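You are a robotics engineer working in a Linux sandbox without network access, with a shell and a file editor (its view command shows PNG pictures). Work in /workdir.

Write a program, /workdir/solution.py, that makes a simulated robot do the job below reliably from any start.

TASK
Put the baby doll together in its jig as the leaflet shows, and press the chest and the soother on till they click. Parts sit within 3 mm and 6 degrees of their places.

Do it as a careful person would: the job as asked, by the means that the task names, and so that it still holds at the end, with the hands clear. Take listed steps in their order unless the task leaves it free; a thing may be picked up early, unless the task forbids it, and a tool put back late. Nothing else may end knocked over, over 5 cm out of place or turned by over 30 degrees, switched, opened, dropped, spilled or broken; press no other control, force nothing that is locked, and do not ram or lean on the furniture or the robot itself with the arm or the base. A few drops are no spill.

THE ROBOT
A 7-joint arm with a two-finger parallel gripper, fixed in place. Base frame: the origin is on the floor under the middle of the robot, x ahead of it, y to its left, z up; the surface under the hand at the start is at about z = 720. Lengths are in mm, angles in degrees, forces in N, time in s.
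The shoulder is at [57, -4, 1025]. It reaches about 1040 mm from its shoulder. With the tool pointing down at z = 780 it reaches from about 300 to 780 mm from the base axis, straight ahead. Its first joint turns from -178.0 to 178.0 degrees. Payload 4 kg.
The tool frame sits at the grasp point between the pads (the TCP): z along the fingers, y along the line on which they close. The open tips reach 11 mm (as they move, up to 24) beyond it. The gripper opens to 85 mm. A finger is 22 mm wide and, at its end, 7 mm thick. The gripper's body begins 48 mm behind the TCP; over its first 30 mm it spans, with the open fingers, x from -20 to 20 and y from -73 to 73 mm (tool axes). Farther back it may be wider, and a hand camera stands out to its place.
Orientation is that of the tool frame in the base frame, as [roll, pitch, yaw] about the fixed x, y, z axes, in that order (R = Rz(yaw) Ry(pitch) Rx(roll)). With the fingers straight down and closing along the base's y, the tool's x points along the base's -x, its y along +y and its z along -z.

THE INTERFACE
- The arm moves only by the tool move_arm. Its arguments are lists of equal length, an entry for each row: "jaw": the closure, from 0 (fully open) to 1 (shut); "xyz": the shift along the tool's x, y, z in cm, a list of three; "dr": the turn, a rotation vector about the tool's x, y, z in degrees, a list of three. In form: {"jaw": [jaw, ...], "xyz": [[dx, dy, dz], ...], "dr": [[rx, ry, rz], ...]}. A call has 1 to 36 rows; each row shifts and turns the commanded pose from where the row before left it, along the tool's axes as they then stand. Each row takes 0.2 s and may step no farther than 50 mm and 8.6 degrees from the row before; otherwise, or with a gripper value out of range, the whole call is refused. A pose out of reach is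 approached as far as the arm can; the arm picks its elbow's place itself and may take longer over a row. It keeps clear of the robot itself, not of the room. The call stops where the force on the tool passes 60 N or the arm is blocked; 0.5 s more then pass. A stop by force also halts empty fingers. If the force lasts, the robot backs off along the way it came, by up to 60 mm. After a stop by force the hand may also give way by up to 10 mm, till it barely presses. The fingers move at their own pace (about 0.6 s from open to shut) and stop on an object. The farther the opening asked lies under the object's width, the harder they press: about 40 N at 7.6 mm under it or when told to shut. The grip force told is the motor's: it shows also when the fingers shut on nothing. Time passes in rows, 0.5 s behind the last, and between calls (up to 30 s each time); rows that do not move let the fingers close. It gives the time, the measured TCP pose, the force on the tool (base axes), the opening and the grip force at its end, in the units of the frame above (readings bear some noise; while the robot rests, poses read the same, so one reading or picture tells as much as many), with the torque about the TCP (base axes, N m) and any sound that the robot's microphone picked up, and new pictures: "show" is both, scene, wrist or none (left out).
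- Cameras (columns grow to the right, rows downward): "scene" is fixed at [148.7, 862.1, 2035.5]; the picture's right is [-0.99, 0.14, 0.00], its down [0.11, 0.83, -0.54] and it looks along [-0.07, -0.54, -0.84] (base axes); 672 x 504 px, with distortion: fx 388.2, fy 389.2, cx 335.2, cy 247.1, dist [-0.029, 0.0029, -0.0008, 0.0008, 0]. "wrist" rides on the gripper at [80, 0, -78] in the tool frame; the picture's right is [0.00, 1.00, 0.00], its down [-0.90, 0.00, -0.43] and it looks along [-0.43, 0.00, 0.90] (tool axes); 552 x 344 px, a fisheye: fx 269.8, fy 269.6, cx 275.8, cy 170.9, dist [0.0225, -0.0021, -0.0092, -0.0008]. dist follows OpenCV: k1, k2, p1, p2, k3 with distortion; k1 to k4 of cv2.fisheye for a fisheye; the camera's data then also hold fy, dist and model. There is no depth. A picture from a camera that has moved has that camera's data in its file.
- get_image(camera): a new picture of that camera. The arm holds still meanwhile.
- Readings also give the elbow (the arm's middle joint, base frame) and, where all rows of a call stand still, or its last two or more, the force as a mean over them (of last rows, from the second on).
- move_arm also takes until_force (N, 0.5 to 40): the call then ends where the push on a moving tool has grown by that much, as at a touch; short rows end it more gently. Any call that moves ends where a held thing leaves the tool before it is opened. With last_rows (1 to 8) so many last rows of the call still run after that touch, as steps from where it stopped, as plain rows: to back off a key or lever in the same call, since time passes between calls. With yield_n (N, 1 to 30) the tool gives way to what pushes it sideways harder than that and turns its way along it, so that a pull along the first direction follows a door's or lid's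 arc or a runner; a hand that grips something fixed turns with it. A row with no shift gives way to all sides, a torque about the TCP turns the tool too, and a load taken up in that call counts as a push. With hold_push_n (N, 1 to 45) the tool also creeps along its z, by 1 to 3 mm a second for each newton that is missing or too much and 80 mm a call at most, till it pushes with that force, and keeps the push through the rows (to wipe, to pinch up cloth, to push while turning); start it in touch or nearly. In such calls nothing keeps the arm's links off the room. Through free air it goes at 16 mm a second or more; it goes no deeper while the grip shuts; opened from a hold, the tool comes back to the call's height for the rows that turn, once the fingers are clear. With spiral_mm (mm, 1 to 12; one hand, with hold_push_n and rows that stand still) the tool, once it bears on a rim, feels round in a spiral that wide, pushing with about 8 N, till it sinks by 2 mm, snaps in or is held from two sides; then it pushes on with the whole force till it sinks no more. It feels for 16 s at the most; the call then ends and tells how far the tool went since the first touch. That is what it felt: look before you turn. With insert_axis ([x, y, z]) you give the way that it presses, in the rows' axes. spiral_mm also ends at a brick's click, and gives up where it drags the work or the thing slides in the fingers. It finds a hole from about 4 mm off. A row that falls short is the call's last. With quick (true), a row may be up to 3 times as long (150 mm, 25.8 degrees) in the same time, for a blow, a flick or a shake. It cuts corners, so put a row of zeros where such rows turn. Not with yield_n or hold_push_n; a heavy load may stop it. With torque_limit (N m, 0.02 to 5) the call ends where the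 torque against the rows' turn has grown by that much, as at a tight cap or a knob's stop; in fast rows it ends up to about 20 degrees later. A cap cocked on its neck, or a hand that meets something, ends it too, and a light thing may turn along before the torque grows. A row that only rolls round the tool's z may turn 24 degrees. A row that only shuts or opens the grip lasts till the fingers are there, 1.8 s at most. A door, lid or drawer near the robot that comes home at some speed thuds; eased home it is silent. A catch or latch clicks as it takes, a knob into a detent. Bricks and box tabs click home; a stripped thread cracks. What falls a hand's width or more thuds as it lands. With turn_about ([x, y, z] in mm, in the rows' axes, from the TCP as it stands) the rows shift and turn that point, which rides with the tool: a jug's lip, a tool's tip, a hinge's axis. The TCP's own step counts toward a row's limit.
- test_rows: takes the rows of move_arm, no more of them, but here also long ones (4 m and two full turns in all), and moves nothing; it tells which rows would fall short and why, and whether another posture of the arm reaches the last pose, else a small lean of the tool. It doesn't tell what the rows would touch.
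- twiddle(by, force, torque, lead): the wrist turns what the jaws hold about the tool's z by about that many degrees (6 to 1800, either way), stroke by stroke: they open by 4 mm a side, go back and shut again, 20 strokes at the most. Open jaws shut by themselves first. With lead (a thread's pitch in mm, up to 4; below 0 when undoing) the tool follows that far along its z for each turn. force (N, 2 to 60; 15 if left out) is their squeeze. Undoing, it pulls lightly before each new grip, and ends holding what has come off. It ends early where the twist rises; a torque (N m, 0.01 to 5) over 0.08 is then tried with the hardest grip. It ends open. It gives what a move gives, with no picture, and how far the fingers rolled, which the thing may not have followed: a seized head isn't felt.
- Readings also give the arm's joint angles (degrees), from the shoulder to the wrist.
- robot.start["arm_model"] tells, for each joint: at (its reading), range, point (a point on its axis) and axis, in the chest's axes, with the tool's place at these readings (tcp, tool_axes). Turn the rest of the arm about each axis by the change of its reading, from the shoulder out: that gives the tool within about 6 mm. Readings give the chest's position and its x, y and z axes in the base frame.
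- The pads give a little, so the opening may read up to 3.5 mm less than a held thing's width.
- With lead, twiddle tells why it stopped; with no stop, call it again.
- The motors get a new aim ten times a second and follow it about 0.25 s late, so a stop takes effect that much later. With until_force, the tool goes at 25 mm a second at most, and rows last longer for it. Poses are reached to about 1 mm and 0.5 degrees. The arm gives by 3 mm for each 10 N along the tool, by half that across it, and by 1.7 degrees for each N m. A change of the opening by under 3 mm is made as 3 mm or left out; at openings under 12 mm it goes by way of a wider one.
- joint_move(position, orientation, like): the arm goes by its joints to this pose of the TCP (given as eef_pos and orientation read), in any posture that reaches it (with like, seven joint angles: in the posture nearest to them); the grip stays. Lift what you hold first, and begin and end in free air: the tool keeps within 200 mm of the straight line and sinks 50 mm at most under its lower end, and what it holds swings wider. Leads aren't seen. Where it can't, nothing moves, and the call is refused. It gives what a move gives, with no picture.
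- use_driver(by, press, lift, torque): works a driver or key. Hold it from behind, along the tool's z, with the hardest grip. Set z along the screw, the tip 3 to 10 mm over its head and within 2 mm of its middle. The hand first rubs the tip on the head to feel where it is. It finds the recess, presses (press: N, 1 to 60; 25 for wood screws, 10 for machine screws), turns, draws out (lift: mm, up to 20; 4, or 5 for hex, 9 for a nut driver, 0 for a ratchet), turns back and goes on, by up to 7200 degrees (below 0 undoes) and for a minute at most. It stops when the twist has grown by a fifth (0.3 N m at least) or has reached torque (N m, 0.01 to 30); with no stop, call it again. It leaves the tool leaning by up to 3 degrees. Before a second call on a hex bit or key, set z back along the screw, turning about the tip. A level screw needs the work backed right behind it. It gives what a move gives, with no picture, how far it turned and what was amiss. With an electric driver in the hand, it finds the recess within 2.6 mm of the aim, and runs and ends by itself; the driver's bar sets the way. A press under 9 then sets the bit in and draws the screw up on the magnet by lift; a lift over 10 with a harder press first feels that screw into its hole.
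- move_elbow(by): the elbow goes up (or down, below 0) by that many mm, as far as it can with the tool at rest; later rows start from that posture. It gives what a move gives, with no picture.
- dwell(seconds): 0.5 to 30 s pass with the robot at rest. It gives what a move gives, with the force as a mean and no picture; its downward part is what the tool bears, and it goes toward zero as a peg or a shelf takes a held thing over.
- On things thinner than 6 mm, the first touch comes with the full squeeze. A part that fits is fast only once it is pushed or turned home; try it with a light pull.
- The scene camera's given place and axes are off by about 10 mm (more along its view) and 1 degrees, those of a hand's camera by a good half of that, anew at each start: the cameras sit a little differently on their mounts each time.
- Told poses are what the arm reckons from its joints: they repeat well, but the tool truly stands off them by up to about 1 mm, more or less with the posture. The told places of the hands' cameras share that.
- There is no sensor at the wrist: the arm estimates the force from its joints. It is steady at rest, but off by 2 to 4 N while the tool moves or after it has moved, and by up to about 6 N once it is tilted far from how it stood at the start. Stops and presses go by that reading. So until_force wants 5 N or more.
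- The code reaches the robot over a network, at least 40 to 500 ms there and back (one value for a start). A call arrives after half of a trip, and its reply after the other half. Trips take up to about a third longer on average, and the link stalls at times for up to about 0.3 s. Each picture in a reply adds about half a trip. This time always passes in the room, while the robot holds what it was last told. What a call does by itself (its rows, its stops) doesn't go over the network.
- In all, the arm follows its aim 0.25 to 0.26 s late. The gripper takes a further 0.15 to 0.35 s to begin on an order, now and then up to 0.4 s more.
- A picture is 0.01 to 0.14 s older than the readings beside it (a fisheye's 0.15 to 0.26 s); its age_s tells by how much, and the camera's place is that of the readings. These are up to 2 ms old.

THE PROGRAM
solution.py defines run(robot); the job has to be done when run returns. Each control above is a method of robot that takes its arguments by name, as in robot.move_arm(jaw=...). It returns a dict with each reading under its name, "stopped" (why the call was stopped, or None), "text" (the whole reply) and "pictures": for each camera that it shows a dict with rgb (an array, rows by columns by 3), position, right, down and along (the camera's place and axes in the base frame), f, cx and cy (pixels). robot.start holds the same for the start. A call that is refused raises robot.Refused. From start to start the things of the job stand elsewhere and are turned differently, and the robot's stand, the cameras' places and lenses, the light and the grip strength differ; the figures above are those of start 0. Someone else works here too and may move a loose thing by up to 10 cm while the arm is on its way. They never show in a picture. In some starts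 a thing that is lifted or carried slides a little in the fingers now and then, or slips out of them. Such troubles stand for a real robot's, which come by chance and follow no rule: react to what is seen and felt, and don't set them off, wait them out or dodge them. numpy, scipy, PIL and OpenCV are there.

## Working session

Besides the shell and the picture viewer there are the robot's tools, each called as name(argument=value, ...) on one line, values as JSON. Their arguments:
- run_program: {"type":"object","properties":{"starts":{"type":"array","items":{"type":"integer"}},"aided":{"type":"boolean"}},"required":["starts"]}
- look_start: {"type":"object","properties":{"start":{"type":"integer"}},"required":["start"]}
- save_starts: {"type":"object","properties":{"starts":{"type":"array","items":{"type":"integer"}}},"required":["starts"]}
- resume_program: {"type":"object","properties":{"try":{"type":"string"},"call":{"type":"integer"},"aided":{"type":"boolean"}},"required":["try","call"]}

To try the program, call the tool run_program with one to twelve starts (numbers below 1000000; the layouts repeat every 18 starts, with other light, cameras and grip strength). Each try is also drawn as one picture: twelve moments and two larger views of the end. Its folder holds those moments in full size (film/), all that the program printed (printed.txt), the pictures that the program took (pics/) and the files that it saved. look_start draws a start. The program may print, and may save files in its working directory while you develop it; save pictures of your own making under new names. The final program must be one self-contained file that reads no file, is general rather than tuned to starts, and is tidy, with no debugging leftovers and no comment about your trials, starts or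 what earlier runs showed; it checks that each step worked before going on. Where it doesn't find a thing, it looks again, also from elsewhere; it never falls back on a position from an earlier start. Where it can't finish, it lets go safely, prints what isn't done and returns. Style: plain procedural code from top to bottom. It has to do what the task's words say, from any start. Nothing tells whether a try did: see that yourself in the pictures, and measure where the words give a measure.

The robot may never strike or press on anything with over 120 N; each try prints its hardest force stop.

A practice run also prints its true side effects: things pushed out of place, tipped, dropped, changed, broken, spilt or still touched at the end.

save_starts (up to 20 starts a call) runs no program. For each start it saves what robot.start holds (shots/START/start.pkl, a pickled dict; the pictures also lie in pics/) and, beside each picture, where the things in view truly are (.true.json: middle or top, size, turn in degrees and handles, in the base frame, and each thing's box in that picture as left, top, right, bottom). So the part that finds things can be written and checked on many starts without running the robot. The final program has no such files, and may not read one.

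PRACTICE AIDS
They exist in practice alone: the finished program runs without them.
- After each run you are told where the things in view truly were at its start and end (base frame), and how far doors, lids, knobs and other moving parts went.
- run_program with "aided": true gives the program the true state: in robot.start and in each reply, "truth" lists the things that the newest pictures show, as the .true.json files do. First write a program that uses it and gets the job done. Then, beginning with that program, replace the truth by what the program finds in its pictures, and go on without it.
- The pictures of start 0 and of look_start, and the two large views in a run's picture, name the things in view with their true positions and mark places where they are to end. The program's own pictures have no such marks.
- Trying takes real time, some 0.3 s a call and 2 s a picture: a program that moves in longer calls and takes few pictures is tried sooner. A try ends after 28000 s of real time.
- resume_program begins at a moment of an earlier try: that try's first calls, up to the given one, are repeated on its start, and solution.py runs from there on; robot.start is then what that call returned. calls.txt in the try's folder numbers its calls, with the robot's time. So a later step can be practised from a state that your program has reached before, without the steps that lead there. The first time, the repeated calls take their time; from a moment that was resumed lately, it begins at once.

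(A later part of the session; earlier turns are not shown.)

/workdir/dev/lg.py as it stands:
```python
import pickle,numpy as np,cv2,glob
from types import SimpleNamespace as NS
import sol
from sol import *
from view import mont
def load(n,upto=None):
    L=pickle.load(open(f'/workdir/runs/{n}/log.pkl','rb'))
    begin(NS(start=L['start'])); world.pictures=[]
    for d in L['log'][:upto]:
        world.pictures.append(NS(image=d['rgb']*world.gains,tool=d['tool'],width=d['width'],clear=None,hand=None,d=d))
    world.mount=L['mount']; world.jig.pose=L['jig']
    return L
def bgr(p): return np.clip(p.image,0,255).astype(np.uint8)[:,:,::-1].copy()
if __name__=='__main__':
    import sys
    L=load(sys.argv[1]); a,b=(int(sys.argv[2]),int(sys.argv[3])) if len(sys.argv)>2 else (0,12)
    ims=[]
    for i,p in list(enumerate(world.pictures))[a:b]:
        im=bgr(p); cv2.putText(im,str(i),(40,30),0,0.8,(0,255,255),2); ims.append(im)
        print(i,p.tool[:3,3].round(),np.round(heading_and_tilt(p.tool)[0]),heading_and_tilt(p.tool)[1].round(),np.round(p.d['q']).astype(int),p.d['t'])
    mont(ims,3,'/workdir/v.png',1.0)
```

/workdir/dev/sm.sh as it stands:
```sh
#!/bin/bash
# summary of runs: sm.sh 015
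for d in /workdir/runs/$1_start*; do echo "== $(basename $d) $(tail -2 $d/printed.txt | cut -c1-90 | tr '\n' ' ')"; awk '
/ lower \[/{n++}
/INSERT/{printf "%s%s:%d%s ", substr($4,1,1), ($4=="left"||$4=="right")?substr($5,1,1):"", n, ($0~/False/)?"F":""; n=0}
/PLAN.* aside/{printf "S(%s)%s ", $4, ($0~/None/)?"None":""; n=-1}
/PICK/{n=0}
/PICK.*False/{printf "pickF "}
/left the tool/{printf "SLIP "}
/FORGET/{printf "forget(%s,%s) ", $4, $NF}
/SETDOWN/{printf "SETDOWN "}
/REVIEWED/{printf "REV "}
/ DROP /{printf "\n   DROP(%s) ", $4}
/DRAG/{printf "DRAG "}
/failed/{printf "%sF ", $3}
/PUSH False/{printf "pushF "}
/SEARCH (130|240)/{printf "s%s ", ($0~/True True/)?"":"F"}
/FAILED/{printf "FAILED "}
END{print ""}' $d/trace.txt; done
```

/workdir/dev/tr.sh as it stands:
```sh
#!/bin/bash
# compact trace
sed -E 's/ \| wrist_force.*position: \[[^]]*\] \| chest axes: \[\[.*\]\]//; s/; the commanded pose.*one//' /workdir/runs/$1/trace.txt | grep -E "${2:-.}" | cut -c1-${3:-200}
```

run_program(starts=[21,25,112,113,114,115,116,117], aided=true)

```text
start 21: the program ran to its end; ended at 2076 s after 903 calls; force stops 0; side effects: none; picture: runs/021_start21/film.png
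truly, at the start (base frame, mm): doll back middle [599.0, 335.0, 732.0], turned 69.0 degrees; right doll leg middle [498.0, -146.0, 736.0], turned -70.0 degrees; right doll arm middle [636.0, 233.0, 729.0], turned 100.0 degrees; left doll leg middle [638.0, -221.0, 736.0], turned -86.0 degrees; left doll arm middle [732.0, 285.0, 729.0], turned 106.0 degrees; doll head middle [465.0, 146.0, 750.0], turned -159.0 degrees; steel weight middle [823.0, -225.0, 733.0], turned -76.0 degrees; steel weight middle [692.0, -111.0, 733.0], turned 174.0 degrees; voice drum middle [765.0, -38.0, 733.0], turned 78.0 degrees; doll chest middle [523.0, 20.0, 728.0], turned 1.0 degrees; soother middle [731.0, -88.0, 728.0], turned -172.0 degrees; leaflet middle [910.0, 67.0, 853.0], turned -90.0 degrees; parts holder middle [738.0, -195.0, 726.0], turned -90.0 degrees
truly, at the end (base frame, mm): doll back middle [658.0, 43.0, 745.0], turned -90.0 degrees; right doll leg middle [498.0, -146.0, 736.0], turned -70.0 degrees; right doll arm middle [636.0, 233.0, 729.0], turned 100.0 degrees; left doll leg middle [638.0, -221.0, 736.0], turned -86.0 degrees; left doll arm middle [732.0, 285.0, 729.0], turned 106.0 degrees; doll head middle [465.0, 146.0, 750.0], turned -159.0 degrees; steel weight middle [646.0, 28.0, 749.0], turned -87.0 degrees; steel weight middle [669.0, 28.0, 749.0], turned -113.0 degrees; voice drum middle [710.0, 30.0, 738.0], turned 90.0 degrees; doll chest middle [523.0, 20.0, 728.0], turned 1.0 degrees; soother middle [731.0, -88.0, 728.0], turned -172.0 degrees; leaflet middle [910.0, 67.0, 853.0], turned -90.0 degrees; parts holder middle [738.0, -195.0, 726.0], turned -90.0 degrees; headboard middle [648.0, -345.0, 773.0], turned -90.0 degrees
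Not done: not in place: drum, right leg, left leg, right arm, left arm, head, chest, soother.
cpu 128 sim 2075.6 pics 414

start 25: the program ran to its end; ended at 1638 s after 787 calls; force stops 0; side effects: none; picture: runs/021_start25/film.png
truly, at the start (base frame, mm): doll back middle [388.0, 96.0, 732.0], turned -72.0 degrees; right doll leg middle [472.0, -137.0, 736.0], turned -130.0 degrees; right doll arm middle [496.0, 109.0, 729.0], turned -71.0 degrees; left doll leg middle [651.0, -182.0, 736.0], turned -117.0 degrees; left doll arm middle [677.0, 247.0, 729.0], turned -69.0 degrees; doll head middle [577.0, 262.0, 750.0], turned 6.0 degrees; steel weight middle [606.0, -22.0, 738.0], turned -94.0 degrees; steel weight middle [697.0, -293.0, 733.0], turned 135.0 degrees; voice drum middle [794.0, -332.0, 733.0], turned 59.0 degrees; doll chest middle [742.0, 399.0, 728.0], turned 64.0 degrees; soother middle [582.0, -161.0, 728.0], turned -54.0 degrees; headboard middle [648.0, -345.0, 773.0], turned -90.0 degrees; footboard middle [648.0, -395.0, 773.0], turned -90.0 degrees; spindle middle [618.0, -445.0, 767.0], turned -90.0 degrees; spindle middle [618.0, -491.0, 767.0], turned -90.0 degrees; spindle middle [678.0, -445.0, 767.0], turned -90.0 degrees
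truly, at the end (base frame, mm): doll back middle [658.0, 43.0, 745.0], turned -90.0 degrees; right doll leg middle [639.0, -32.0, 752.0], turned -90.0 degrees; right doll arm middle [611.0, 80.0, 748.0], turned -90.0 degrees; left doll leg middle [678.0, -32.0, 752.0], turned -89.0 degrees; left doll arm middle [705.0, 79.0, 748.0], turned -92.0 degrees; doll head middle [657.0, 111.0, 756.0], turned -90.0 degrees; doll chest middle [658.0, 43.0, 760.0], turned -90.0 degrees; soother middle [657.0, 99.0, 786.0], turned -54.0 degrees; leaflet middle [884.0, 87.0, 853.0], turned -91.0 degrees; parts holder middle [740.0, -195.0, 726.0], turned -91.0 degrees
truly, parts that move: brown carton back bottom flap turns from 90 (shut) to 0 (open) degrees: 0 at the start, 0 to 0 on the way, 0 at the end; brown carton back wall turns from 90 (shut) to 0 (open) degrees: 178 at the start, 178 to 178 on the way, 178 at the end; brown carton right bottom flap turns from 90 (shut) to 0 (open) degrees: -0 at the start, -0 to -0 on the way, -0 at the end; brown carton right wall turns from 90 (shut) to 0 (open) degrees: 2 at the start, 2 to 2 on the way, 2 at the end
The doll is together; the chest and the soother have clicked.
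cpu 166 sim 1637.7 pics 255

start 112: the program ran to its end; ended at 1434 s after 685 calls; force stops 0; side effects: none; picture: runs/021_start112/film.png
truly, at the start (base frame, mm): doll back middle [478.0, 47.0, 732.0], turned 140.0 degrees; right doll leg middle [519.0, -173.0, 736.0], turned -155.0 degrees; right doll arm middle [620.0, 261.0, 729.0], turned -175.0 degrees; left doll leg middle [632.0, -185.0, 736.0], turned -97.0 degrees; left doll arm middle [511.0, 296.0, 729.0], turned -152.0 degrees; doll head middle [723.0, 321.0, 750.0], turned 177.0 degrees; steel weight middle [635.0, -295.0, 733.0], turned -132.0 degrees; steel weight middle [728.0, -145.0, 745.0], turned 171.0 degrees; voice drum middle [698.0, -206.0, 733.0], turned -176.0 degrees; doll chest middle [496.0, 181.0, 728.0], turned -43.0 degrees; soother middle [518.0, -27.0, 728.0], turned 172.0 degrees
truly, at the end (base frame, mm): doll back middle [659.0, 43.0, 745.0], turned -90.0 degrees; right doll leg middle [639.0, -32.0, 752.0], turned -90.0 degrees; right doll arm middle [611.0, 79.0, 748.0], turned -89.0 degrees; left doll leg middle [678.0, -32.0, 752.0], turned -90.0 degrees; left doll arm middle [707.0, 79.0, 748.0], turned -90.0 degrees; doll head middle [659.0, 111.0, 756.0], turned -90.0 degrees; doll chest middle [659.0, 43.0, 760.0], turned -90.0 degrees; soother middle [659.0, 99.0, 786.0], turned -174.0 degrees; leaflet middle [925.0, 58.0, 853.0], turned -89.0 degrees; parts holder middle [743.0, -218.0, 726.0], turned -69.0 degrees; headboard middle [648.0, -345.0, 773.0], turned -90.0 degrees; footboard middle [648.0, -395.0, 773.0], turned -90.0 degrees
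The doll is together; the chest and the soother have clicked.
cpu 149 sim 1433.9 pics 221

start 113: the program ran to its end; ended at 1392 s after 640 calls; force stops 0; side effects: none; picture: runs/021_start113/film.png
truly, at the start (base frame, mm): doll back middle [390.0, 287.0, 732.0], turned 47.0 degrees; right doll leg middle [393.0, 24.0, 736.0], turned 53.0 degrees; right doll arm middle [455.0, 174.0, 729.0], turned 10.0 degrees; left doll leg middle [616.0, -144.0, 736.0], turned -109.0 degrees; left doll arm middle [787.0, 383.0, 729.0], turned 10.0 degrees; doll head middle [544.0, 51.0, 750.0], turned -62.0 degrees; steel weight middle [773.0, -45.0, 733.0], turned 137.0 degrees; voice drum middle [582.0, -65.0, 733.0], turned 107.0 degrees; doll chest middle [635.0, 322.0, 728.0], turned -54.0 degrees; soother middle [458.0, -256.0, 728.0], turned 83.0 degrees; headboard middle [648.0, -295.0, 773.0], turned -90.0 degrees; footboard middle [648.0, -345.0, 773.0], turned -90.0 degrees; spindle middle [618.0, -395.0, 767.0], turned -90.0 degrees; spindle middle [618.0, -441.0, 767.0], turned -90.0 degrees; peg holder middle [648.0, -366.0, 728.0], turned -90.0 degrees; spindle middle [678.0, -395.0, 767.0], turned -90.0 degrees
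truly, at the end (base frame, mm): doll back middle [659.0, 93.0, 745.0], turned -90.0 degrees; right doll leg middle [639.0, 18.0, 752.0], turned -90.0 degrees; right doll arm middle [611.0, 129.0, 748.0], turned -89.0 degrees; left doll leg middle [678.0, 18.0, 752.0], turned -90.0 degrees; left doll arm middle [706.0, 129.0, 748.0], turned -90.0 degrees; doll head middle [659.0, 161.0, 756.0], turned -91.0 degrees; doll chest middle [659.0, 93.0, 760.0], turned -90.0 degrees; soother middle [659.0, 149.0, 786.0], turned -11.0 degrees; leaflet middle [927.0, 85.0, 853.0], turned -90.0 degrees; parts holder middle [738.0, -145.0, 726.0], turned -90.0 degrees; headboard middle [648.0, -295.0, 773.0], turned -90.0 degrees; footboard middle [648.0, -345.0, 773.0], turned -90.0 degrees
The doll is together; the chest and the soother have clicked.
cpu 103 sim 1391.8 pics 199

start 114: the program ran to its end; ended at 1166 s after 571 calls; force stops 0; side effects: none; picture: runs/021_start114/film.png
truly, at the start (base frame, mm): doll back middle [563.0, 486.0, 732.0], turned 44.0 degrees; right doll leg middle [494.0, -65.0, 736.0], turned -52.0 degrees; right doll arm middle [778.0, 294.0, 729.0], turned -150.0 degrees; left doll leg middle [637.0, -76.0, 736.0], turned -110.0 degrees; left doll arm middle [533.0, 244.0, 729.0], turned 157.0 degrees; doll head middle [408.0, 320.0, 750.0], turned 30.0 degrees; steel weight middle [676.0, 217.0, 745.0], turned 133.0 degrees; steel weight middle [781.0, 215.0, 733.0], turned 69.0 degrees; voice drum middle [573.0, -100.0, 733.0], turned 13.0 degrees; doll chest middle [696.0, 394.0, 728.0], turned 17.0 degrees; soother middle [657.0, 14.0, 728.0], turned 133.0 degrees
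truly, at the end (base frame, mm): doll back middle [658.0, 193.0, 745.0], turned -91.0 degrees; right doll leg middle [639.0, 118.0, 752.0], turned -90.0 degrees; right doll arm middle [611.0, 230.0, 748.0], turned -90.0 degrees; left doll leg middle [678.0, 118.0, 752.0], turned -90.0 degrees; left doll arm middle [707.0, 228.0, 748.0], turned -91.0 degrees; doll head middle [658.0, 261.0, 756.0], turned -89.0 degrees; doll chest middle [658.0, 193.0, 760.0], turned -91.0 degrees; soother middle [658.0, 249.0, 786.0], turned 135.0 degrees; leaflet middle [927.0, 185.0, 853.0], turned -90.0 degrees; parts holder middle [738.0, -45.0, 726.0], turned -90.0 degrees; headboard middle [648.0, -195.0, 773.0], turned -90.0 degrees; footboard middle [648.0, -245.0, 773.0], turned -90.0 degrees
The doll is together; the chest and the soother have clicked.
cpu 84 sim 1165.5 pics 186

start 115: the program ran to its end; ended at 1358 s after 656 calls; force stops 0; side effects: none; picture: runs/021_start115/film.png
truly, at the start (base frame, mm): doll back middle [388.0, 96.0, 732.0], turned -72.0 degrees; right doll leg middle [472.0, -136.0, 736.0], turned -129.0 degrees; right doll arm middle [496.0, 109.0, 729.0], turned -71.0 degrees; left doll leg middle [651.0, -181.0, 736.0], turned -117.0 degrees; left doll arm middle [677.0, 248.0, 729.0], turned -69.0 degrees; doll head middle [576.0, 262.0, 750.0], turned 6.0 degrees; steel weight middle [606.0, -22.0, 738.0], turned -94.0 degrees; steel weight middle [697.0, -293.0, 733.0], turned 135.0 degrees; voice drum middle [794.0, -332.0, 733.0], turned 59.0 degrees; doll chest middle [742.0, 399.0, 728.0], turned 64.0 degrees; soother middle [582.0, -161.0, 728.0], turned -54.0 degrees; headboard middle [648.0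, -345.0, 773.0], turned -90.0 degrees; footboard middle [648.0, -395.0, 773.0], turned -90.0 degrees; spindle middle [618.0, -445.0, 767.0], turned -90.0 degrees; parts holder middle [738.0, -195.0, 726.0], turned -90.0 degrees; peg holder middle [648.0, -416.0, 728.0], turned -90.0 degrees
truly, at the end (base frame, mm): doll back middle [658.0, 43.0, 745.0], turned -90.0 degrees; right doll leg middle [639.0, -32.0, 752.0], turned -90.0 degrees; right doll arm middle [610.0, 79.0, 748.0], turned -90.0 degrees; left doll leg middle [678.0, -32.0, 752.0], turned -90.0 degrees; left doll arm middle [706.0, 80.0, 748.0], turned -92.0 degrees; doll head middle [658.0, 111.0, 756.0], turned -91.0 degrees; doll chest middle [658.0, 43.0, 760.0], turned -90.0 degrees; soother middle [658.0, 99.0, 786.0], turned 98.0 degrees; leaflet middle [882.0, 88.0, 853.0], turned -91.0 degrees; parts holder middle [740.0, -195.0, 726.0], turned -92.0 degrees; headboard middle [647.0, -327.0, 776.0], turned -89.0 degrees; footboard middle [648.0, -395.0, 773.0], turned -90.0 degrees
The doll is together; the chest and the soother have clicked.
cpu 100 sim 1358.1 pics 206

start 116: the program ran to its end; ended at 1716 s after 782 calls; force stops 0; side effects: none; picture: runs/021_start116/film.png
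truly, at the start (base frame, mm): doll back middle [589.0, 155.0, 732.0], turned 51.0 degrees; right doll leg middle [553.0, -250.0, 736.0], turned -67.0 degrees; right doll arm middle [723.0, 173.0, 729.0], turned 175.0 degrees; left doll leg middle [657.0, -334.0, 736.0], turned -77.0 degrees; left doll arm middle [771.0, 62.0, 729.0], turned 174.0 degrees; doll head middle [741.0, 252.0, 750.0], turned -176.0 degrees; steel weight middle [470.0, -151.0, 733.0], turned 138.0 degrees; voice drum middle [739.0, -129.0, 738.0], turned 155.0 degrees; doll chest middle [491.0, -16.0, 728.0], turned 169.0 degrees; soother middle [583.0, -86.0, 734.0], turned 109.0 degrees
truly, at the end (base frame, mm): doll back middle [658.0, -57.0, 745.0], turned -91.0 degrees; right doll leg middle [638.0, -131.0, 752.0], turned -89.0 degrees; right doll arm middle [611.0, -21.0, 748.0], turned -89.0 degrees; left doll leg middle [677.0, -132.0, 752.0], turned -90.0 degrees; left doll arm middle [705.0, -21.0, 748.0], turned -88.0 degrees; doll head middle [659.0, 10.0, 756.0], turned -90.0 degrees; doll chest middle [658.0, -57.0, 760.0], turned -91.0 degrees; soother middle [659.0, -2.0, 786.0], turned -141.0 degrees; leaflet middle [922.0, -33.0, 853.0], turned -91.0 degrees; parts holder middle [738.0, -295.0, 726.0], turned -90.0 degrees
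The doll is together; the chest and the soother have clicked.
cpu 128 sim 1716.0 pics 264

start 117: the program ran to its end; ended at 2138 s after 889 calls; force stops 0; side effects: none; picture: runs/021_start117/film.png
truly, at the start (base frame, mm): doll back middle [532.0, 381.0, 732.0], turned 34.0 degrees; right doll leg middle [457.0, -170.0, 736.0], turned 16.0 degrees; right doll arm middle [741.0, 324.0, 729.0], turned 85.0 degrees; left doll leg middle [615.0, -142.0, 736.0], turned -64.0 degrees; left doll arm middle [550.0, 64.0, 729.0], turned 114.0 degrees; doll head middle [502.0, -24.0, 750.0], turned -10.0 degrees; steel weight middle [478.0, 65.0, 733.0], turned 104.0 degrees; voice drum middle [780.0, 85.0, 733.0], turned 126.0 degrees; doll chest middle [405.0, 173.0, 728.0], turned 31.0 degrees; soother middle [589.0, 6.0, 734.0], turned 93.0 degrees
truly, at the end (base frame, mm): doll back middle [659.0, 93.0, 745.0], turned -90.0 degrees; right doll leg middle [639.0, 18.0, 752.0], turned -90.0 degrees; right doll arm middle [611.0, 129.0, 748.0], turned -89.0 degrees; left doll leg middle [678.0, 18.0, 752.0], turned -91.0 degrees; left doll arm middle [706.0, 130.0, 748.0], turned -91.0 degrees; doll head middle [658.0, 161.0, 756.0], turned -90.0 degrees; doll chest middle [659.0, 93.0, 760.0], turned -90.0 degrees; soother middle [520.0, -100.0, 727.0], turned 90.0 degrees; headboard middle [648.0, -295.0, 773.0], turned -90.0 degrees; parts holder middle [738.0, -145.0, 726.0], turned -90.0 degrees; footboard middle [648.0, -345.0, 773.0], turned -90.0 degrees; peg holder middle [648.0, -366.0, 728.0], turned -90.0 degrees; spindle middle [618.0, -395.0, 767.0], turned -90.0 degrees; spindle middle [618.0, -441.0, 767.0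], turned -90.0 degrees; spindle middle [678.0, -441.0, 767.0], turned -90.0 degrees; leaflet middle [929.0, 61.0, 853.0], turned -90.0 degrees
Not done: not in place: soother.
cpu 304 sim 2137.9 pics 258
```

```bash
cd /workdir; dev/sm.sh 021; dev/tr.sh 021_start21 "drum|DROP|PICK|FORGET" 190 | head -80
```

```text
== 021_start112 The doll is together; the chest and the soother have clicked. cpu 149 sim 1433.9 pics 221 
b:1 
   DROP(weight) forget(weight,transfer) s s sF forget(head,examine) s s REV s S(weight) w:1 s S(weight) 
   DROP(weight) forget(weight,transfer) s s REV s S(weight) s S(weight) w:1 
   DROP(drum) forget(drum,transfer) s s REV d:1 rl:1 ll:1 ra:1 la:1 s S(head) h:1 c:1 
   DROP(soother) forget(soother,transfer) s s REV s SETDOWN forget(soother,transfer) s REV s:1 
== 021_start113 The doll is together; the chest and the soother have clicked. cpu 103 sim 1391.8 pics 199 
b:2 
   DROP(weight) forget(weight,transfer) s REV s S(weight) w:2 
   DROP(weight) forget(weight,transfer) s REV w:1 
   DROP(drum) forget(drum,transfer) s REV s S(drum) d:1 rl:1 ll:1 ra:1 S(left) la:1 h:1 c:1 
   DROP(soother) forget(soother,transfer) s REV s S(soother) s s:1 
== 021_start114 The doll is together; the chest and the soother have clicked. cpu 84 sim 1165.5 pics 186 
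s S(weight) 
   DROP(weight) forget(weight,transfer) s REV b:1 w:1 
   DROP(weight) forget(weight,transfer) s REV w:1 
   DROP(drum) forget(drum,transfer) s REV d:1 rl:1 ll:1 S(right) ra:1 la:3 h:1 c:1 
   DROP(soother) forget(soother,transfer) s REV s s:1 
== 021_start115 The doll is together; the chest and the soother have clicked. cpu 100 sim 1358.1 pics 206 
b:1 
   DROP(weight) forget(weight,transfer) s s TRAVELF TRAVELF REV s S(weight) w:2 
   DROP(weight) forget(weight,transfer) s s s REV s S(weight) w:2 
   DROP(drum) forget(drum,transfer) s REV s S(drum) d:3 rl:1 ll:1 ra:1 la:1 h:1 S(chest) c:1 
   DROP(soother) forget(soother,transfer) s REV s s:1 
== 021_start116 The doll is together; the chest and the soother have clicked. cpu 128 sim 1716.0 pics 264 
S(weight) 
   DROP(weight) forget(weight,transfer) s s REV b:1 SLIP CARRYF forget(weight,transfer) s s REV s S(weight) SLIP w:2F forget(weight,transfer) s s REV s 
   DROP(weight) forget(weight,transfer) s s REV s S(weight) w:3 s S(drum) 
   DROP(drum) forget(drum,transfer) s REV s S(drum) d:1 rl:1 ll:1 ra:1 la:1 h:1 c:1 
   DROP(soother) forget(soother,transfer) sF forget(soother,examine) s s REV s SETDOWN forget(soother,transfer) s REV s:1 
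== 021_start117 Not done: not in place: soother. cpu 304 sim 2137.9 pics 258 
b:1 
   DROP(weight) forget(weight,transfer) s REV w:1 
   DROP(weight) forget(weight,transfer) s s REV s S(weight) s s S(weight) s w:5 
   DROP(drum) forget(drum,transfer) s REV d:1 rl:1 ll:1 ra:1 la:1 h:1 c:1 
   DROP(soother) forget(soother,transfer) sF forget(soother,examine) s s REV s S(soother) s S(soother) s S(soother) s S(soother) s S(soother) s S(soother) s S(soother) s S(soother) s S(soother) s S(soother) s S(soother) s S(soother) s S(soother) s S(soother) s S(soother) FAILED 
== 021_start21 Not done: not in place: drum, right leg, left leg, right arm, left arm, head, chest, sooth cpu 128 sim 2075.6 pics 414 
b:1 
   DROP(weight) forget(weight,transfer) s REV w:1 
   DROP(weight) forget(weight,transfer) s REV s S(weight) w:1 
   DROP(drum) forget(drum,transfer) s REV s S(drum)None REV s S(drum)None REV s S(drum)None REV s S(drum)None REV s S(drum)None REV s S(drum)None REV s S(drum)None REV s S(drum)None REV s S(drum)None REV s S(drum)None REV s S(drum)None REV s S(drum)None REV s S(drum)None REV s S(drum)None REV s S(drum)None REV FAILED 
== 021_start25 The doll is together; the chest and the soother have clicked. cpu 166 sim 1637.7 pics 255 
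b:1 
   DROP(weight) forget(weight,transfer) sF forget(weight,examine) sF s REV sF forget(weight,examine) sF s S(weight) s w:1 
   DROP(weight) forget(weight,transfer) s REV s S(weight) w:2 
   DROP(drum) forget(drum,transfer) s REV s S(drum) s S(drum) d:5 rl:1 ll:1 ra:1 la:1 CARRYF SETDOWN forget(head,transfer) s REV s S(head) h:1 c:1 
   DROP(soother) forget(soother,transfer) s REV s:2 
[103 p15] PICK back True w 58.0 f 21.9
[166 p23] PICK weight True w 15.7 f 21.4
[169 p23] DROP weight [675.0, -4.0, 782.0]
[177 p23] FORGET weight transfer
[210 p30]   fit refit drum 2 sc 0.89 mv [-0.0, 0.1, -0.2] [0.2, 0.5, -0.0] ERR [0.5, -0.7, -0.4] yaw  truetilt 0
[210 p30]   fit set_level drum 2 sc 0.89 mv [-0.0, 0.0, -0.0] [-0.0, -0.0, -0.0] ERR [0.4, -0.7, 0.0] yaw  truetilt 0
[210 p30] EXAM drum True level at [765.0, -39.0, 733.0] tilt 0
[313 p49] PICK weight True w 16.0 f 21.7
[369 p57] PICK weight True w 16.0 f 22.4
[372 p57] DROP weight [744.0, -113.0, 779.0]
[379 p57] FORGET weight transfer
[404 p62]   fit refit drum 2 sc 0.91 mv [-0.0, -0.1, -0.4] [-0.1, -0.4, -0.0] ERR [0.4, -0.9, -0.4] yaw  truetilt 0
[404 p62]   fit set_level drum 2 sc 0.90 mv [-0.0, 0.0, -0.0] [-0.0, -0.0, -0.0] ERR [0.4, -0.8, 0.0] yaw  truetilt 0
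[404 p62] EXAM drum True level at [765.0, -39.0, 733.0] tilt 0
[507 p82] PICK weight True w 15.7 f 21.7
[550 p85] PICK weight True w 15.7 f 21.9
[596 p92]   fit refit drum 2 sc 0.92 mv [-0.1, 0.1, -0.3] [-0.4, -0.5, -0.0] ERR [0.3, -0.7, -0.3] yaw  truetilt 0
[596 p92]   fit set_level drum 2 sc 0.92 mv [-0.1, -0.0, -0.0] [-0.0, -0.0, 0.0] ERR [0.3, -0.7, 0.0] yaw  truetilt 0
[596 p92] EXAM drum True level at [765.0, -39.0, 733.0] tilt 0
[596 p92] PLAN drum doll 6.1s cost 0 pick [765.0, -39.0, 765.0] h-150 t0 grip [0.0, 0.0, 44.7] place [658.0, 54.0, 781.0] h-105 t0 parttilt 0
[615 p93]   fit still_there drum 1 sc 1.00 mv [0.1, -0.2, -0.0] [0.0, -0.0, 0.0] ERR [0.4, -0.9, 0.0] yaw  truetilt 0
[622 p93] PICK drum True w 25.9 f 21.9
[624 p93] DROP drum [694.0, 23.0, 788.0]
[631 p93] FORGET drum transfer
[644 p96] SEARCH 130 True True 2s drum True t89 ERR [0.0, -0.6, 0.7] yaw  truetilt 90
[644 p96]   fit refit drum 3 sc 0.98 mv [0.0, 0.0, -0.0] [0.0, -0.1, -0.1] ERR [0.0, -0.6, 0.7] yaw  truetilt 90
[649 p97] EXAM drum True  at [710.0, 29.0, 739.0] tilt 89
[721 p113] REVIEWED drum
[729 p115]   fit refit drum 2 sc 0.91 mv [0.1, -0.0, -0.5] [-0.0, -0.2, -0.1] ERR [0.2, -0.7, 0.2] yaw  truetilt 90
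[733 p116] SEARCH 130 True True 2s drum True t90 ERR [0.1, -0.6, 0.1] yaw  truetilt 90
[733 p116]   fit refit drum 3 sc 0.93 mv [-0.0, -0.0, 0.1] [0.0, 0.1, 0.0] ERR [0.0, -0.6, 0.2] yaw  truetilt 90
[738 p117] EXAM drum True  at [710.0, 29.0, 738.0] tilt 90
[738 p117] PLAN drum aside 0.4s None
[811 p133] REVIEWED drum
[819 p135]   fit refit drum 2 sc 0.86 mv [-0.1, -0.3, 0.5] [0.0, 0.7, 0.2] ERR [-0.0, -0.9, 0.6] yaw  truetilt 90
[823 p136] SEARCH 130 True True 2s drum True t89 ERR [-0.1, -0.7, 0.3] yaw  truetilt 90
[823 p136]   fit refit drum 3 sc 0.90 mv [0.0, 0.0, -0.0] [0.0, 0.0, 0.1] ERR [-0.1, -0.6, 0.3] yaw  truetilt 90
[828 p137] EXAM drum True  at [710.0, 29.0, 738.0] tilt 91
[828 p137] PLAN drum aside 0.5s None
[901 p153] REVIEWED drum
[909 p155]   fit refit drum 2 sc 0.94 mv [0.1, 0.1, 0.2] [-0.0, -1.7, -0.4] ERR [0.1, -0.6, 0.5] yaw  truetilt 90
[913 p156] SEARCH 130 True True 2s drum True t89 ERR [0.0, -0.6, 0.5] yaw  truetilt 90
[913 p156]   fit refit drum 3 sc 0.94 mv [-0.0, -0.0, 0.1] [0.0, 0.3, 0.0] ERR [0.0, -0.6, 0.6] yaw  truetilt 90
[918 p157] EXAM drum True  at [710.0, 29.0, 739.0] tilt 89
[918 p157] PLAN drum aside 0.5s None
[991 p173] REVIEWED drum
[999 p175]   fit refit drum 2 sc 0.94 mv [0.1, -0.2, -0.4] [0.0, 0.7, -0.3] ERR [0.1, -0.8, 0.1] yaw  truetilt 90
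[1003 p176] SEARCH 130 True True 2s drum True t90 ERR [0.1, -0.8, 0.2] yaw  truetilt 90
[1003 p176]   fit refit drum 3 sc 0.93 mv [0.0, -0.0, 0.0] [-0.0, -0.1, 0.0] ERR [0.1, -0.8, 0.2] yaw  truetilt 90
[1008 p177] EXAM drum True  at [710.0, 29.0, 738.0] tilt 90
[1008 p177] PLAN drum aside 0.5s None
[1083 p193] REVIEWED drum
[1091 p195]   fit refit drum 2 sc 0.94 mv [0.2, 0.1, 0.5] [-0.0, -0.2, 0.3] ERR [0.3, -0.6, 0.7] yaw  truetilt 90
[1095 p196] SEARCH 130 True True 2s drum True t88 ERR [-0.1, -0.7, 0.4] yaw  truetilt 90
[1095 p196]   fit refit drum 3 sc 0.94 mv [0.0, 0.0, 0.0] [0.0, -0.0, 0.1] ERR [-0.1, -0.6, 0.5] yaw  truetilt 90
[1100 p197] EXAM drum True  at [710.0, 29.0, 738.0] tilt 92
[1100 p197] PLAN drum aside 0.5s None
[1173 p213] REVIEWED drum
[1181 p215]   fit refit drum 2 sc 0.88 mv [0.1, 0.0, 0.3] [-0.0, -2.7, -0.6] ERR [-0.0, -0.6, 0.7] yaw  truetilt 90
[1185 p216] SEARCH 130 True True 2s drum True t89 ERR [-0.0, -0.6, 0.6] yaw  truetilt 90
[1185 p216]   fit refit drum 3 sc 0.93 mv [-0.1, -0.0, 0.1] [0.0, 0.3, 0.2] ERR [-0.1, -0.6, 0.7] yaw  truetilt 90
[1190 p217] EXAM drum True  at [710.0, 29.0, 739.0] tilt 90
[1190 p217] PLAN drum aside 0.5s None
[1265 p233] REVIEWED drum
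[1273 p235]   fit refit drum 2 sc 0.89 mv [-0.0, -0.0, -0.5] [0.0, 0.4, 0.4] ERR [-0.1, -0.6, 0.2] yaw  truetilt 90
[1277 p236] SEARCH 130 True True 2s drum True t91 ERR [0.1, -0.5, 0.1] yaw  truetilt 90
[1277 p236]   fit refit drum 3 sc 0.89 mv [-0.0, 0.0, -0.0] [-0.0, 0.0, 0.2] ERR [0.1, -0.5, 0.1] yaw  truetilt 90
[1282 p237] EXAM drum True  at [710.0, 30.0, 738.0] tilt 89
[1282 p237] PLAN drum aside 0.5s None
[1355 p253] REVIEWED drum
[1362 p255]   fit refit drum 2 sc 0.87 mv [-0.1, -0.2, 0.0] [0.0, 0.8, -0.2] ERR [0.0, -0.7, 0.1] yaw  truetilt 90
[1366 p256] SEARCH 130 True True 2s drum True t90 ERR [0.0, -0.6, 0.2] yaw  truetilt 90
[1366 p256]   fit refit drum 3 sc 0.91 mv [0.0, -0.0, 0.0] [-0.0, -0.1, 0.1] ERR [0.0, -0.6, 0.2] yaw  truetilt 90
[1371 p257] EXAM drum True  at [710.0, 29.0, 738.0] tilt 90
[1371 p257] PLAN drum aside 0.5s None
[1444 p273] REVIEWED drum
[1452 p275]   fit refit drum 2 sc 0.84 mv [-0.0, 0.1, 0.8] [0.0, 0.6, 0.5] ERR [0.0, -0.5, 1.0] yaw  truetilt 90
[1456 p276] SEARCH 130 True True 2s drum True t92 ERR [-0.2, -0.6, 0.9] yaw  truetilt 90
[1456 p276]   fit refit drum 3 sc 0.89 mv [-0.0, 0.0, 0.0] [0.0, 0.5, 0.1] ERR [-0.3, -0.6, 1.0] yaw  truetilt 90
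[1461 p277] EXAM drum True  at [710.0, 29.0, 739.0] tilt 92
```

```bash
cd /workdir; dev/tr.sh 021_start117 "." 190 | awk '/DONE chest/{f=1} f' | grep -v " fit " | head -90
```

```text
[1224 p181] DONE chest
[1242 p185] EXAM soother True level at [589.0, 6.0, 733.0] tilt 0
[1242 p185] PLAN soother doll 4.8s cost 0 pick [589.0, 6.0, 758.0] h105 t0 grip [0.0, 0.0, 32.7] place [659.0, 149.0, 811.0] h105 t0 parttilt 0
[1259 p186] PICK soother True w 12.5 f 37.8
[1262 p186] DROP soother [633.0, 97.0, 793.0]
[1270 p186] FORGET soother transfer
[1281 p189] SEARCH 130 True False 2s soother False t0 ERR [207.3, 81.6, 66.0] yaw  truetilt 98
[1281 p189] FORGET soother examine
[1293 p192] SEARCH 240 True True 8s soother True t179 ERR [-1.5, -0.3, -1.0] yaw  truetilt 98
[1314 p195] SEARCH 130 True True 3s soother True t96 ERR [-0.0, -0.0, -0.8] yaw  truetilt 98
[1314 p195] EXAM soother True  at [426.0, 15.0, 726.0] tilt 95
[1324 p197] REVIEWED soother
[1338 p200] SEARCH 130 True True 3s soother True t94 ERR [-0.2, 0.0, -0.5] yaw  truetilt 98
[1338 p200] EXAM soother True  at [426.0, 15.0, 726.0] tilt 94
[1338 p200] PLAN soother doll 4.8s None
[1338 p200] PLAN soother aside 5.1s cost 0 pick [422.0, 14.0, 746.0] h16 t2 grip [19.6, -0.0, 10.9] place [515.0, -90.0, 746.0] h-0 t0 parttilt 96
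[1365 p201] PICK soother True w 14.0 f 38.1
[1375 p201]   lower [0.5, -0.0, 0.14] F [-1.9, 0.6, 2.4] w 14.0
[1393 p204] SEARCH 130 True True 3s soother True t94 ERR [-0.1, -0.2, 0.5] yaw  truetilt 98
[1393 p204] EXAM soother True  at [520.0, -87.0, 727.0] tilt 92
[1393 p204] PLAN soother doll 3.9s None
[1393 p204] PLAN soother aside 4.4s cost 0 pick [515.0, -87.0, 746.0] h4 t4 grip [19.7, -0.0, 11.9] place [514.0, -90.0, 746.0] h-0 t0 parttilt 96
[1418 p205] PICK soother True w 13.7 f 37.4
[1427 p205]   lower [-0.01, -0.58, 0.01] F [-1.5, -0.2, 2.3] w 13.7
[1446 p208] SEARCH 130 True True 3s soother True t96 ERR [0.0, -0.4, -0.6] yaw  truetilt 98
[1446 p208] EXAM soother True  at [520.0, -90.0, 726.0] tilt 96
[1446 p208] PLAN soother doll 4.0s None
[1446 p208] PLAN soother aside 4.8s cost 0 pick [515.0, -90.0, 746.0] h-0 t0 grip [19.6, -0.0, 10.9] place [515.0, -100.0, 746.0] h-0 t0 parttilt 96
[1471 p209] PICK soother True w 13.7 f 37.7
[1479 p209]   lower [0.07, -0.4, 0.01] F [-0.6, 0.7, 2.3] w 13.7
[1498 p212] SEARCH 130 True True 3s soother True t94 ERR [-0.7, -0.1, -0.7] yaw  truetilt 98
[1498 p212] EXAM soother True  at [519.0, -100.0, 726.0] tilt 94
[1498 p212] PLAN soother doll 3.7s None
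[1498 p212] PLAN soother aside 5.3s cost 0 pick [515.0, -100.0, 746.0] h1 t2 grip [19.6, -0.0, 10.9] place [515.0, -100.0, 746.0] h-0 t0 parttilt 96
[1524 p213] PICK soother True w 13.7 f 37.3
[1533 p213]   lower [0.3, -0.07, -0.05] F [-1.3, 0.1, 1.3] w 13.7
[1551 p216] SEARCH 130 True True 3s soother True t95 ERR [-1.2, -0.1, -0.1] yaw  truetilt 98
[1551 p216] EXAM soother True  at [520.0, -100.0, 727.0] tilt 95
[1551 p216] PLAN soother doll 3.7s None
[1551 p216] PLAN soother aside 5.2s cost 0 pick [515.0, -100.0, 746.0] h-1 t1 grip [19.6, -0.0, 10.9] place [515.0, -100.0, 746.0] h-0 t0 parttilt 96
[1577 p217] PICK soother True w 13.7 f 37.8
[1585 p217]   lower [0.05, -0.47, 0.34] F [-1.0, -0.3, 2.6] w 13.7
[1604 p220] SEARCH 130 True True 3s soother True t96 ERR [-0.3, -0.3, -0.3] yaw  truetilt 98
[1604 p220] EXAM soother True  at [520.0, -100.0, 727.0] tilt 94
[1604 p220] PLAN soother doll 3.9s None
[1604 p220] PLAN soother aside 5.6s cost 0 pick [515.0, -100.0, 746.0] h-2 t2 grip [19.6, -0.0, 10.9] place [515.0, -100.0, 746.0] h-0 t0 parttilt 96
[1630 p221] PICK soother True w 13.7 f 37.8
[1638 p221]   lower [-0.34, -0.28, 0.49] F [-1.6, -0.5, 3.2] w 13.7
[1656 p224] SEARCH 130 True True 3s soother True t95 ERR [-0.8, -0.2, -0.4] yaw  truetilt 98
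[1656 p224] EXAM soother True  at [519.0, -100.0, 727.0] tilt 94
[1656 p224] PLAN soother doll 4.1s None
[1656 p224] PLAN soother aside 5.9s cost 0 pick [515.0, -100.0, 746.0] h-2 t2 grip [19.6, -0.0, 10.9] place [515.0, -100.0, 746.0] h-0 t0 parttilt 96
[1684 p225] PICK soother True w 13.7 f 38.0
[1692 p225]   lower [0.17, 0.46, -0.02] F [-1.1, -0.5, 2.9] w 13.7
[1711 p228] SEARCH 130 True True 3s soother True t97 ERR [-0.3, 0.4, -0.8] yaw  truetilt 98
[1711 p228] EXAM soother True  at [520.0, -100.0, 726.0] tilt 97
[1711 p228] PLAN soother doll 4.2s None
[1711 p228] PLAN soother aside 5.0s cost 0 pick [515.0, -100.0, 745.0] h1 t1 grip [19.6, -0.0, 10.9] place [515.0, -100.0, 746.0] h-0 t0 parttilt 96
[1737 p229] PICK soother True w 13.7 f 37.4
[1745 p229]   lower [0.14, -0.53, -0.51] F [-1.6, -0.6, 3.6] w 13.7
[1764 p232] SEARCH 130 True True 3s soother True t96 ERR [-0.4, 0.3, -0.9] yaw  truetilt 98
[1764 p232] EXAM soother True  at [520.0, -101.0, 726.0] tilt 95
[1764 p232] PLAN soother doll 4.5s None
[1764 p232] PLAN soother aside 6.2s cost 0 pick [515.0, -101.0, 745.0] h-0 t1 grip [19.6, -0.0, 10.9] place [515.0, -100.0, 746.0] h-0 t0 parttilt 96
[1792 p233] PICK soother True w 13.7 f 37.9
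[1800 p233]   lower [0.21, 0.11, -0.57] F [-2.7, 1.1, 1.5] w 13.7
[1819 p236] SEARCH 130 True True 3s soother True t95 ERR [-0.2, 0.1, -0.8] yaw  truetilt 98
[1819 p236] EXAM soother True  at [520.0, -100.0, 726.0] tilt 95
[1819 p236] PLAN soother doll 4.4s None
[1819 p236] PLAN soother aside 6.3s cost 0 pick [515.0, -100.0, 746.0] h-0 t1 grip [19.6, -0.0, 10.9] place [515.0, -100.0, 746.0] h-0 t0 parttilt 96
[1847 p237] PICK soother True w 13.7 f 37.4
[1855 p237]   lower [0.26, -0.95, -0.29] F [-1.5, 0.8, 2.2] w 13.7
[1874 p240] SEARCH 130 True True 3s soother True t96 ERR [-0.1, 0.4, -0.4] yaw  truetilt 98
[1874 p240] EXAM soother True  at [520.0, -101.0, 727.0] tilt 95
[1874 p240] PLAN soother doll 4.5s None
[1874 p240] PLAN soother aside 6.2s cost 0 pick [515.0, -101.0, 746.0] h-1 t1 grip [19.6, -0.0, 10.9] place [515.0, -100.0, 746.0] h-0 t0 parttilt 96
[1901 p241] PICK soother True w 13.7 f 38.1
[1910 p241]   lower [0.13, -0.28, -0.32] F [-1.9, 0.7, 2.9] w 13.7
[1930 p244] SEARCH 130 True True 3s soother True t97 ERR [-0.4, -0.2, -0.4] yaw  truetilt 98
[1930 p244] EXAM soother True  at [519.0, -100.0, 727.0] tilt 95
[1930 p244] PLAN soother doll 4.4s None
[1930 p244] PLAN soother aside 6.4s cost 0 pick [515.0, -100.0, 746.0] h1 t1 grip [19.6, -0.0, 10.9] place [515.0, -100.0, 746.0] h-0 t0 parttilt 96
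[1958 p245] PICK soother True w 13.7 f 38.1
[1966 p245]   lower [0.61, 0.07, 0.09] F [-0.4, 0.3, 2.4] w 13.7
[1985 p248] SEARCH 130 True True 3s soother True t95 ERR [-0.2, 0.3, -0.6] yaw  truetilt 98
[1985 p248] EXAM soother True  at [520.0, -100.0, 726.0] tilt 94
[1985 p248] PLAN soother doll 4.7s None
[1985 p248] PLAN soother aside 5.5s cost 0 pick [516.0, -100.0, 746.0] h-0 t2 grip [19.6, -0.0, 10.9] place [515.0, -100.0, 746.0] h-0 t0 parttilt 96
[2012 p249] PICK soother True w 13.7 f 37.7
[2021 p249]   lower [0.04, 0.34, -0.41] F [-0.6, 0.7, 1.8] w 13.7
```

```bash
cd /workdir; cat dev/h10.py; cat dev/h11.py; cat dev/pv.py; python3 dev/pv.py 021_start21:114:116 021_start117:206:208
```

```text
from lg import *
import sys,time,sol
def at(run,n,kind,k=None):
    L=load(run); pics=world.pictures; d=L['log'][n+1]; world.mount=d['mount']; world.jig.pose=d['jig']
    for p,(_,pose) in zip(world.parts,d['parts']): p.pose=pose.copy(); p.known=True
    for p in world.parts: p.placed=in_place(p,5,15,4)
    world.pictures=pics[1:n+1]; world.views=pics[n-2:n+1]
    world.reply=dict(world.reply); world.reply['joint angles']=L['log'][n]['q']; world.aim=L['log'][n]['tool']
    return min((p for p in world.parts if p.kind==kind and not p.placed),key=lambda p:np.linalg.norm(middle(p)-L['log'][n]['tool'][:3,3])),L
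def desc(pl):
    if not pl: return 'None'
    pick=tool_for(pl.hold,pl.hold.part.pose); place=tool_for(pl.hold,pl.goal)
    return f"pick {pick[:3,3].round()} h{heading_and_tilt(pick)[0]:.0f} t{180-tilt_of(pick):.0f} w{pl.hold.width} grip {inverse(pl.hold.pose)[:3,3].round()} place {place[:3,3].round()} t{180-tilt_of(place):.0f} parttilt {tilt_of(pl.goal):.0f} out {unit(pl.goal[:2,2])@outward(place[:3,3])[:2]:.1f}"
if __name__=='__main__':
    for run,n,kind in (('020_start112',85,'weight'),('020_start21',215,'soother'),('020_start113',196,'soother'),('020_start113',224,'soother'),('020_start115',224,'soother'),('020_start115',52,'weight'),('018_start23',343,'soother'),('018_start21',311,'soother'),('019_start101',68,'drum')):
        p,_=at(run,n,kind); t=time.time(); print(run,n,kind,round(tilt_of(p.pose)),desc(plan_transfer(p)),round(time.time()-t),flush=True)
    for run,n,reach in (('020_start117',66,240),('020_start117',69,130),('020_start115',69,130)):
        p,L=at(run,n,'weight'); c=[apply(L['log'][k]['parts'][world.parts.index(p)][1],MIDDLE['weight']) for k in (n,)][0]
        c={66:np.array((540,70,750.)),69:c}[n] if '117' in run else np.array((676,-154,750.))
        print(run,n,search([p],world.views,c,reach,True),middle(p).round(),round(tilt_of(p.pose)),[t['centre'] for t in L['log'][n]['truth'] if 'weight' in t['name']])
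from h10 import *
for run,n,reach,c in (('020_start117',66,240,(540,70,750.)),('020_start117',69,130,(659,-46,730.)),('020_start115',69,130,(676,-154,750.))):
    p,L=at(run,n,'weight'); c=np.array(c)
    p=[q for q in world.parts if q.kind=='weight' and not q.placed][0]; p.pose=frame(c)
    print(run,n,search([p],world.views,c,reach,True),middle(p).round(),round(tilt_of(p.pose)),[t['centre'] for t in L['log'][n]['truth'] if 'weight' in t['name']])
from lg import *
import sys
ims=[]
for a in sys.argv[1:]:
    r,*ks=a.split(':'); load(r)
    for k in ks:
        im=bgr(world.pictures[int(k)]); cv2.putText(im,r[4:]+' '+k,(40,30),0,0.6,(0,255,255),2); ims.append(im)
mont(ims,3,'/workdir/v.png',1.0)
```

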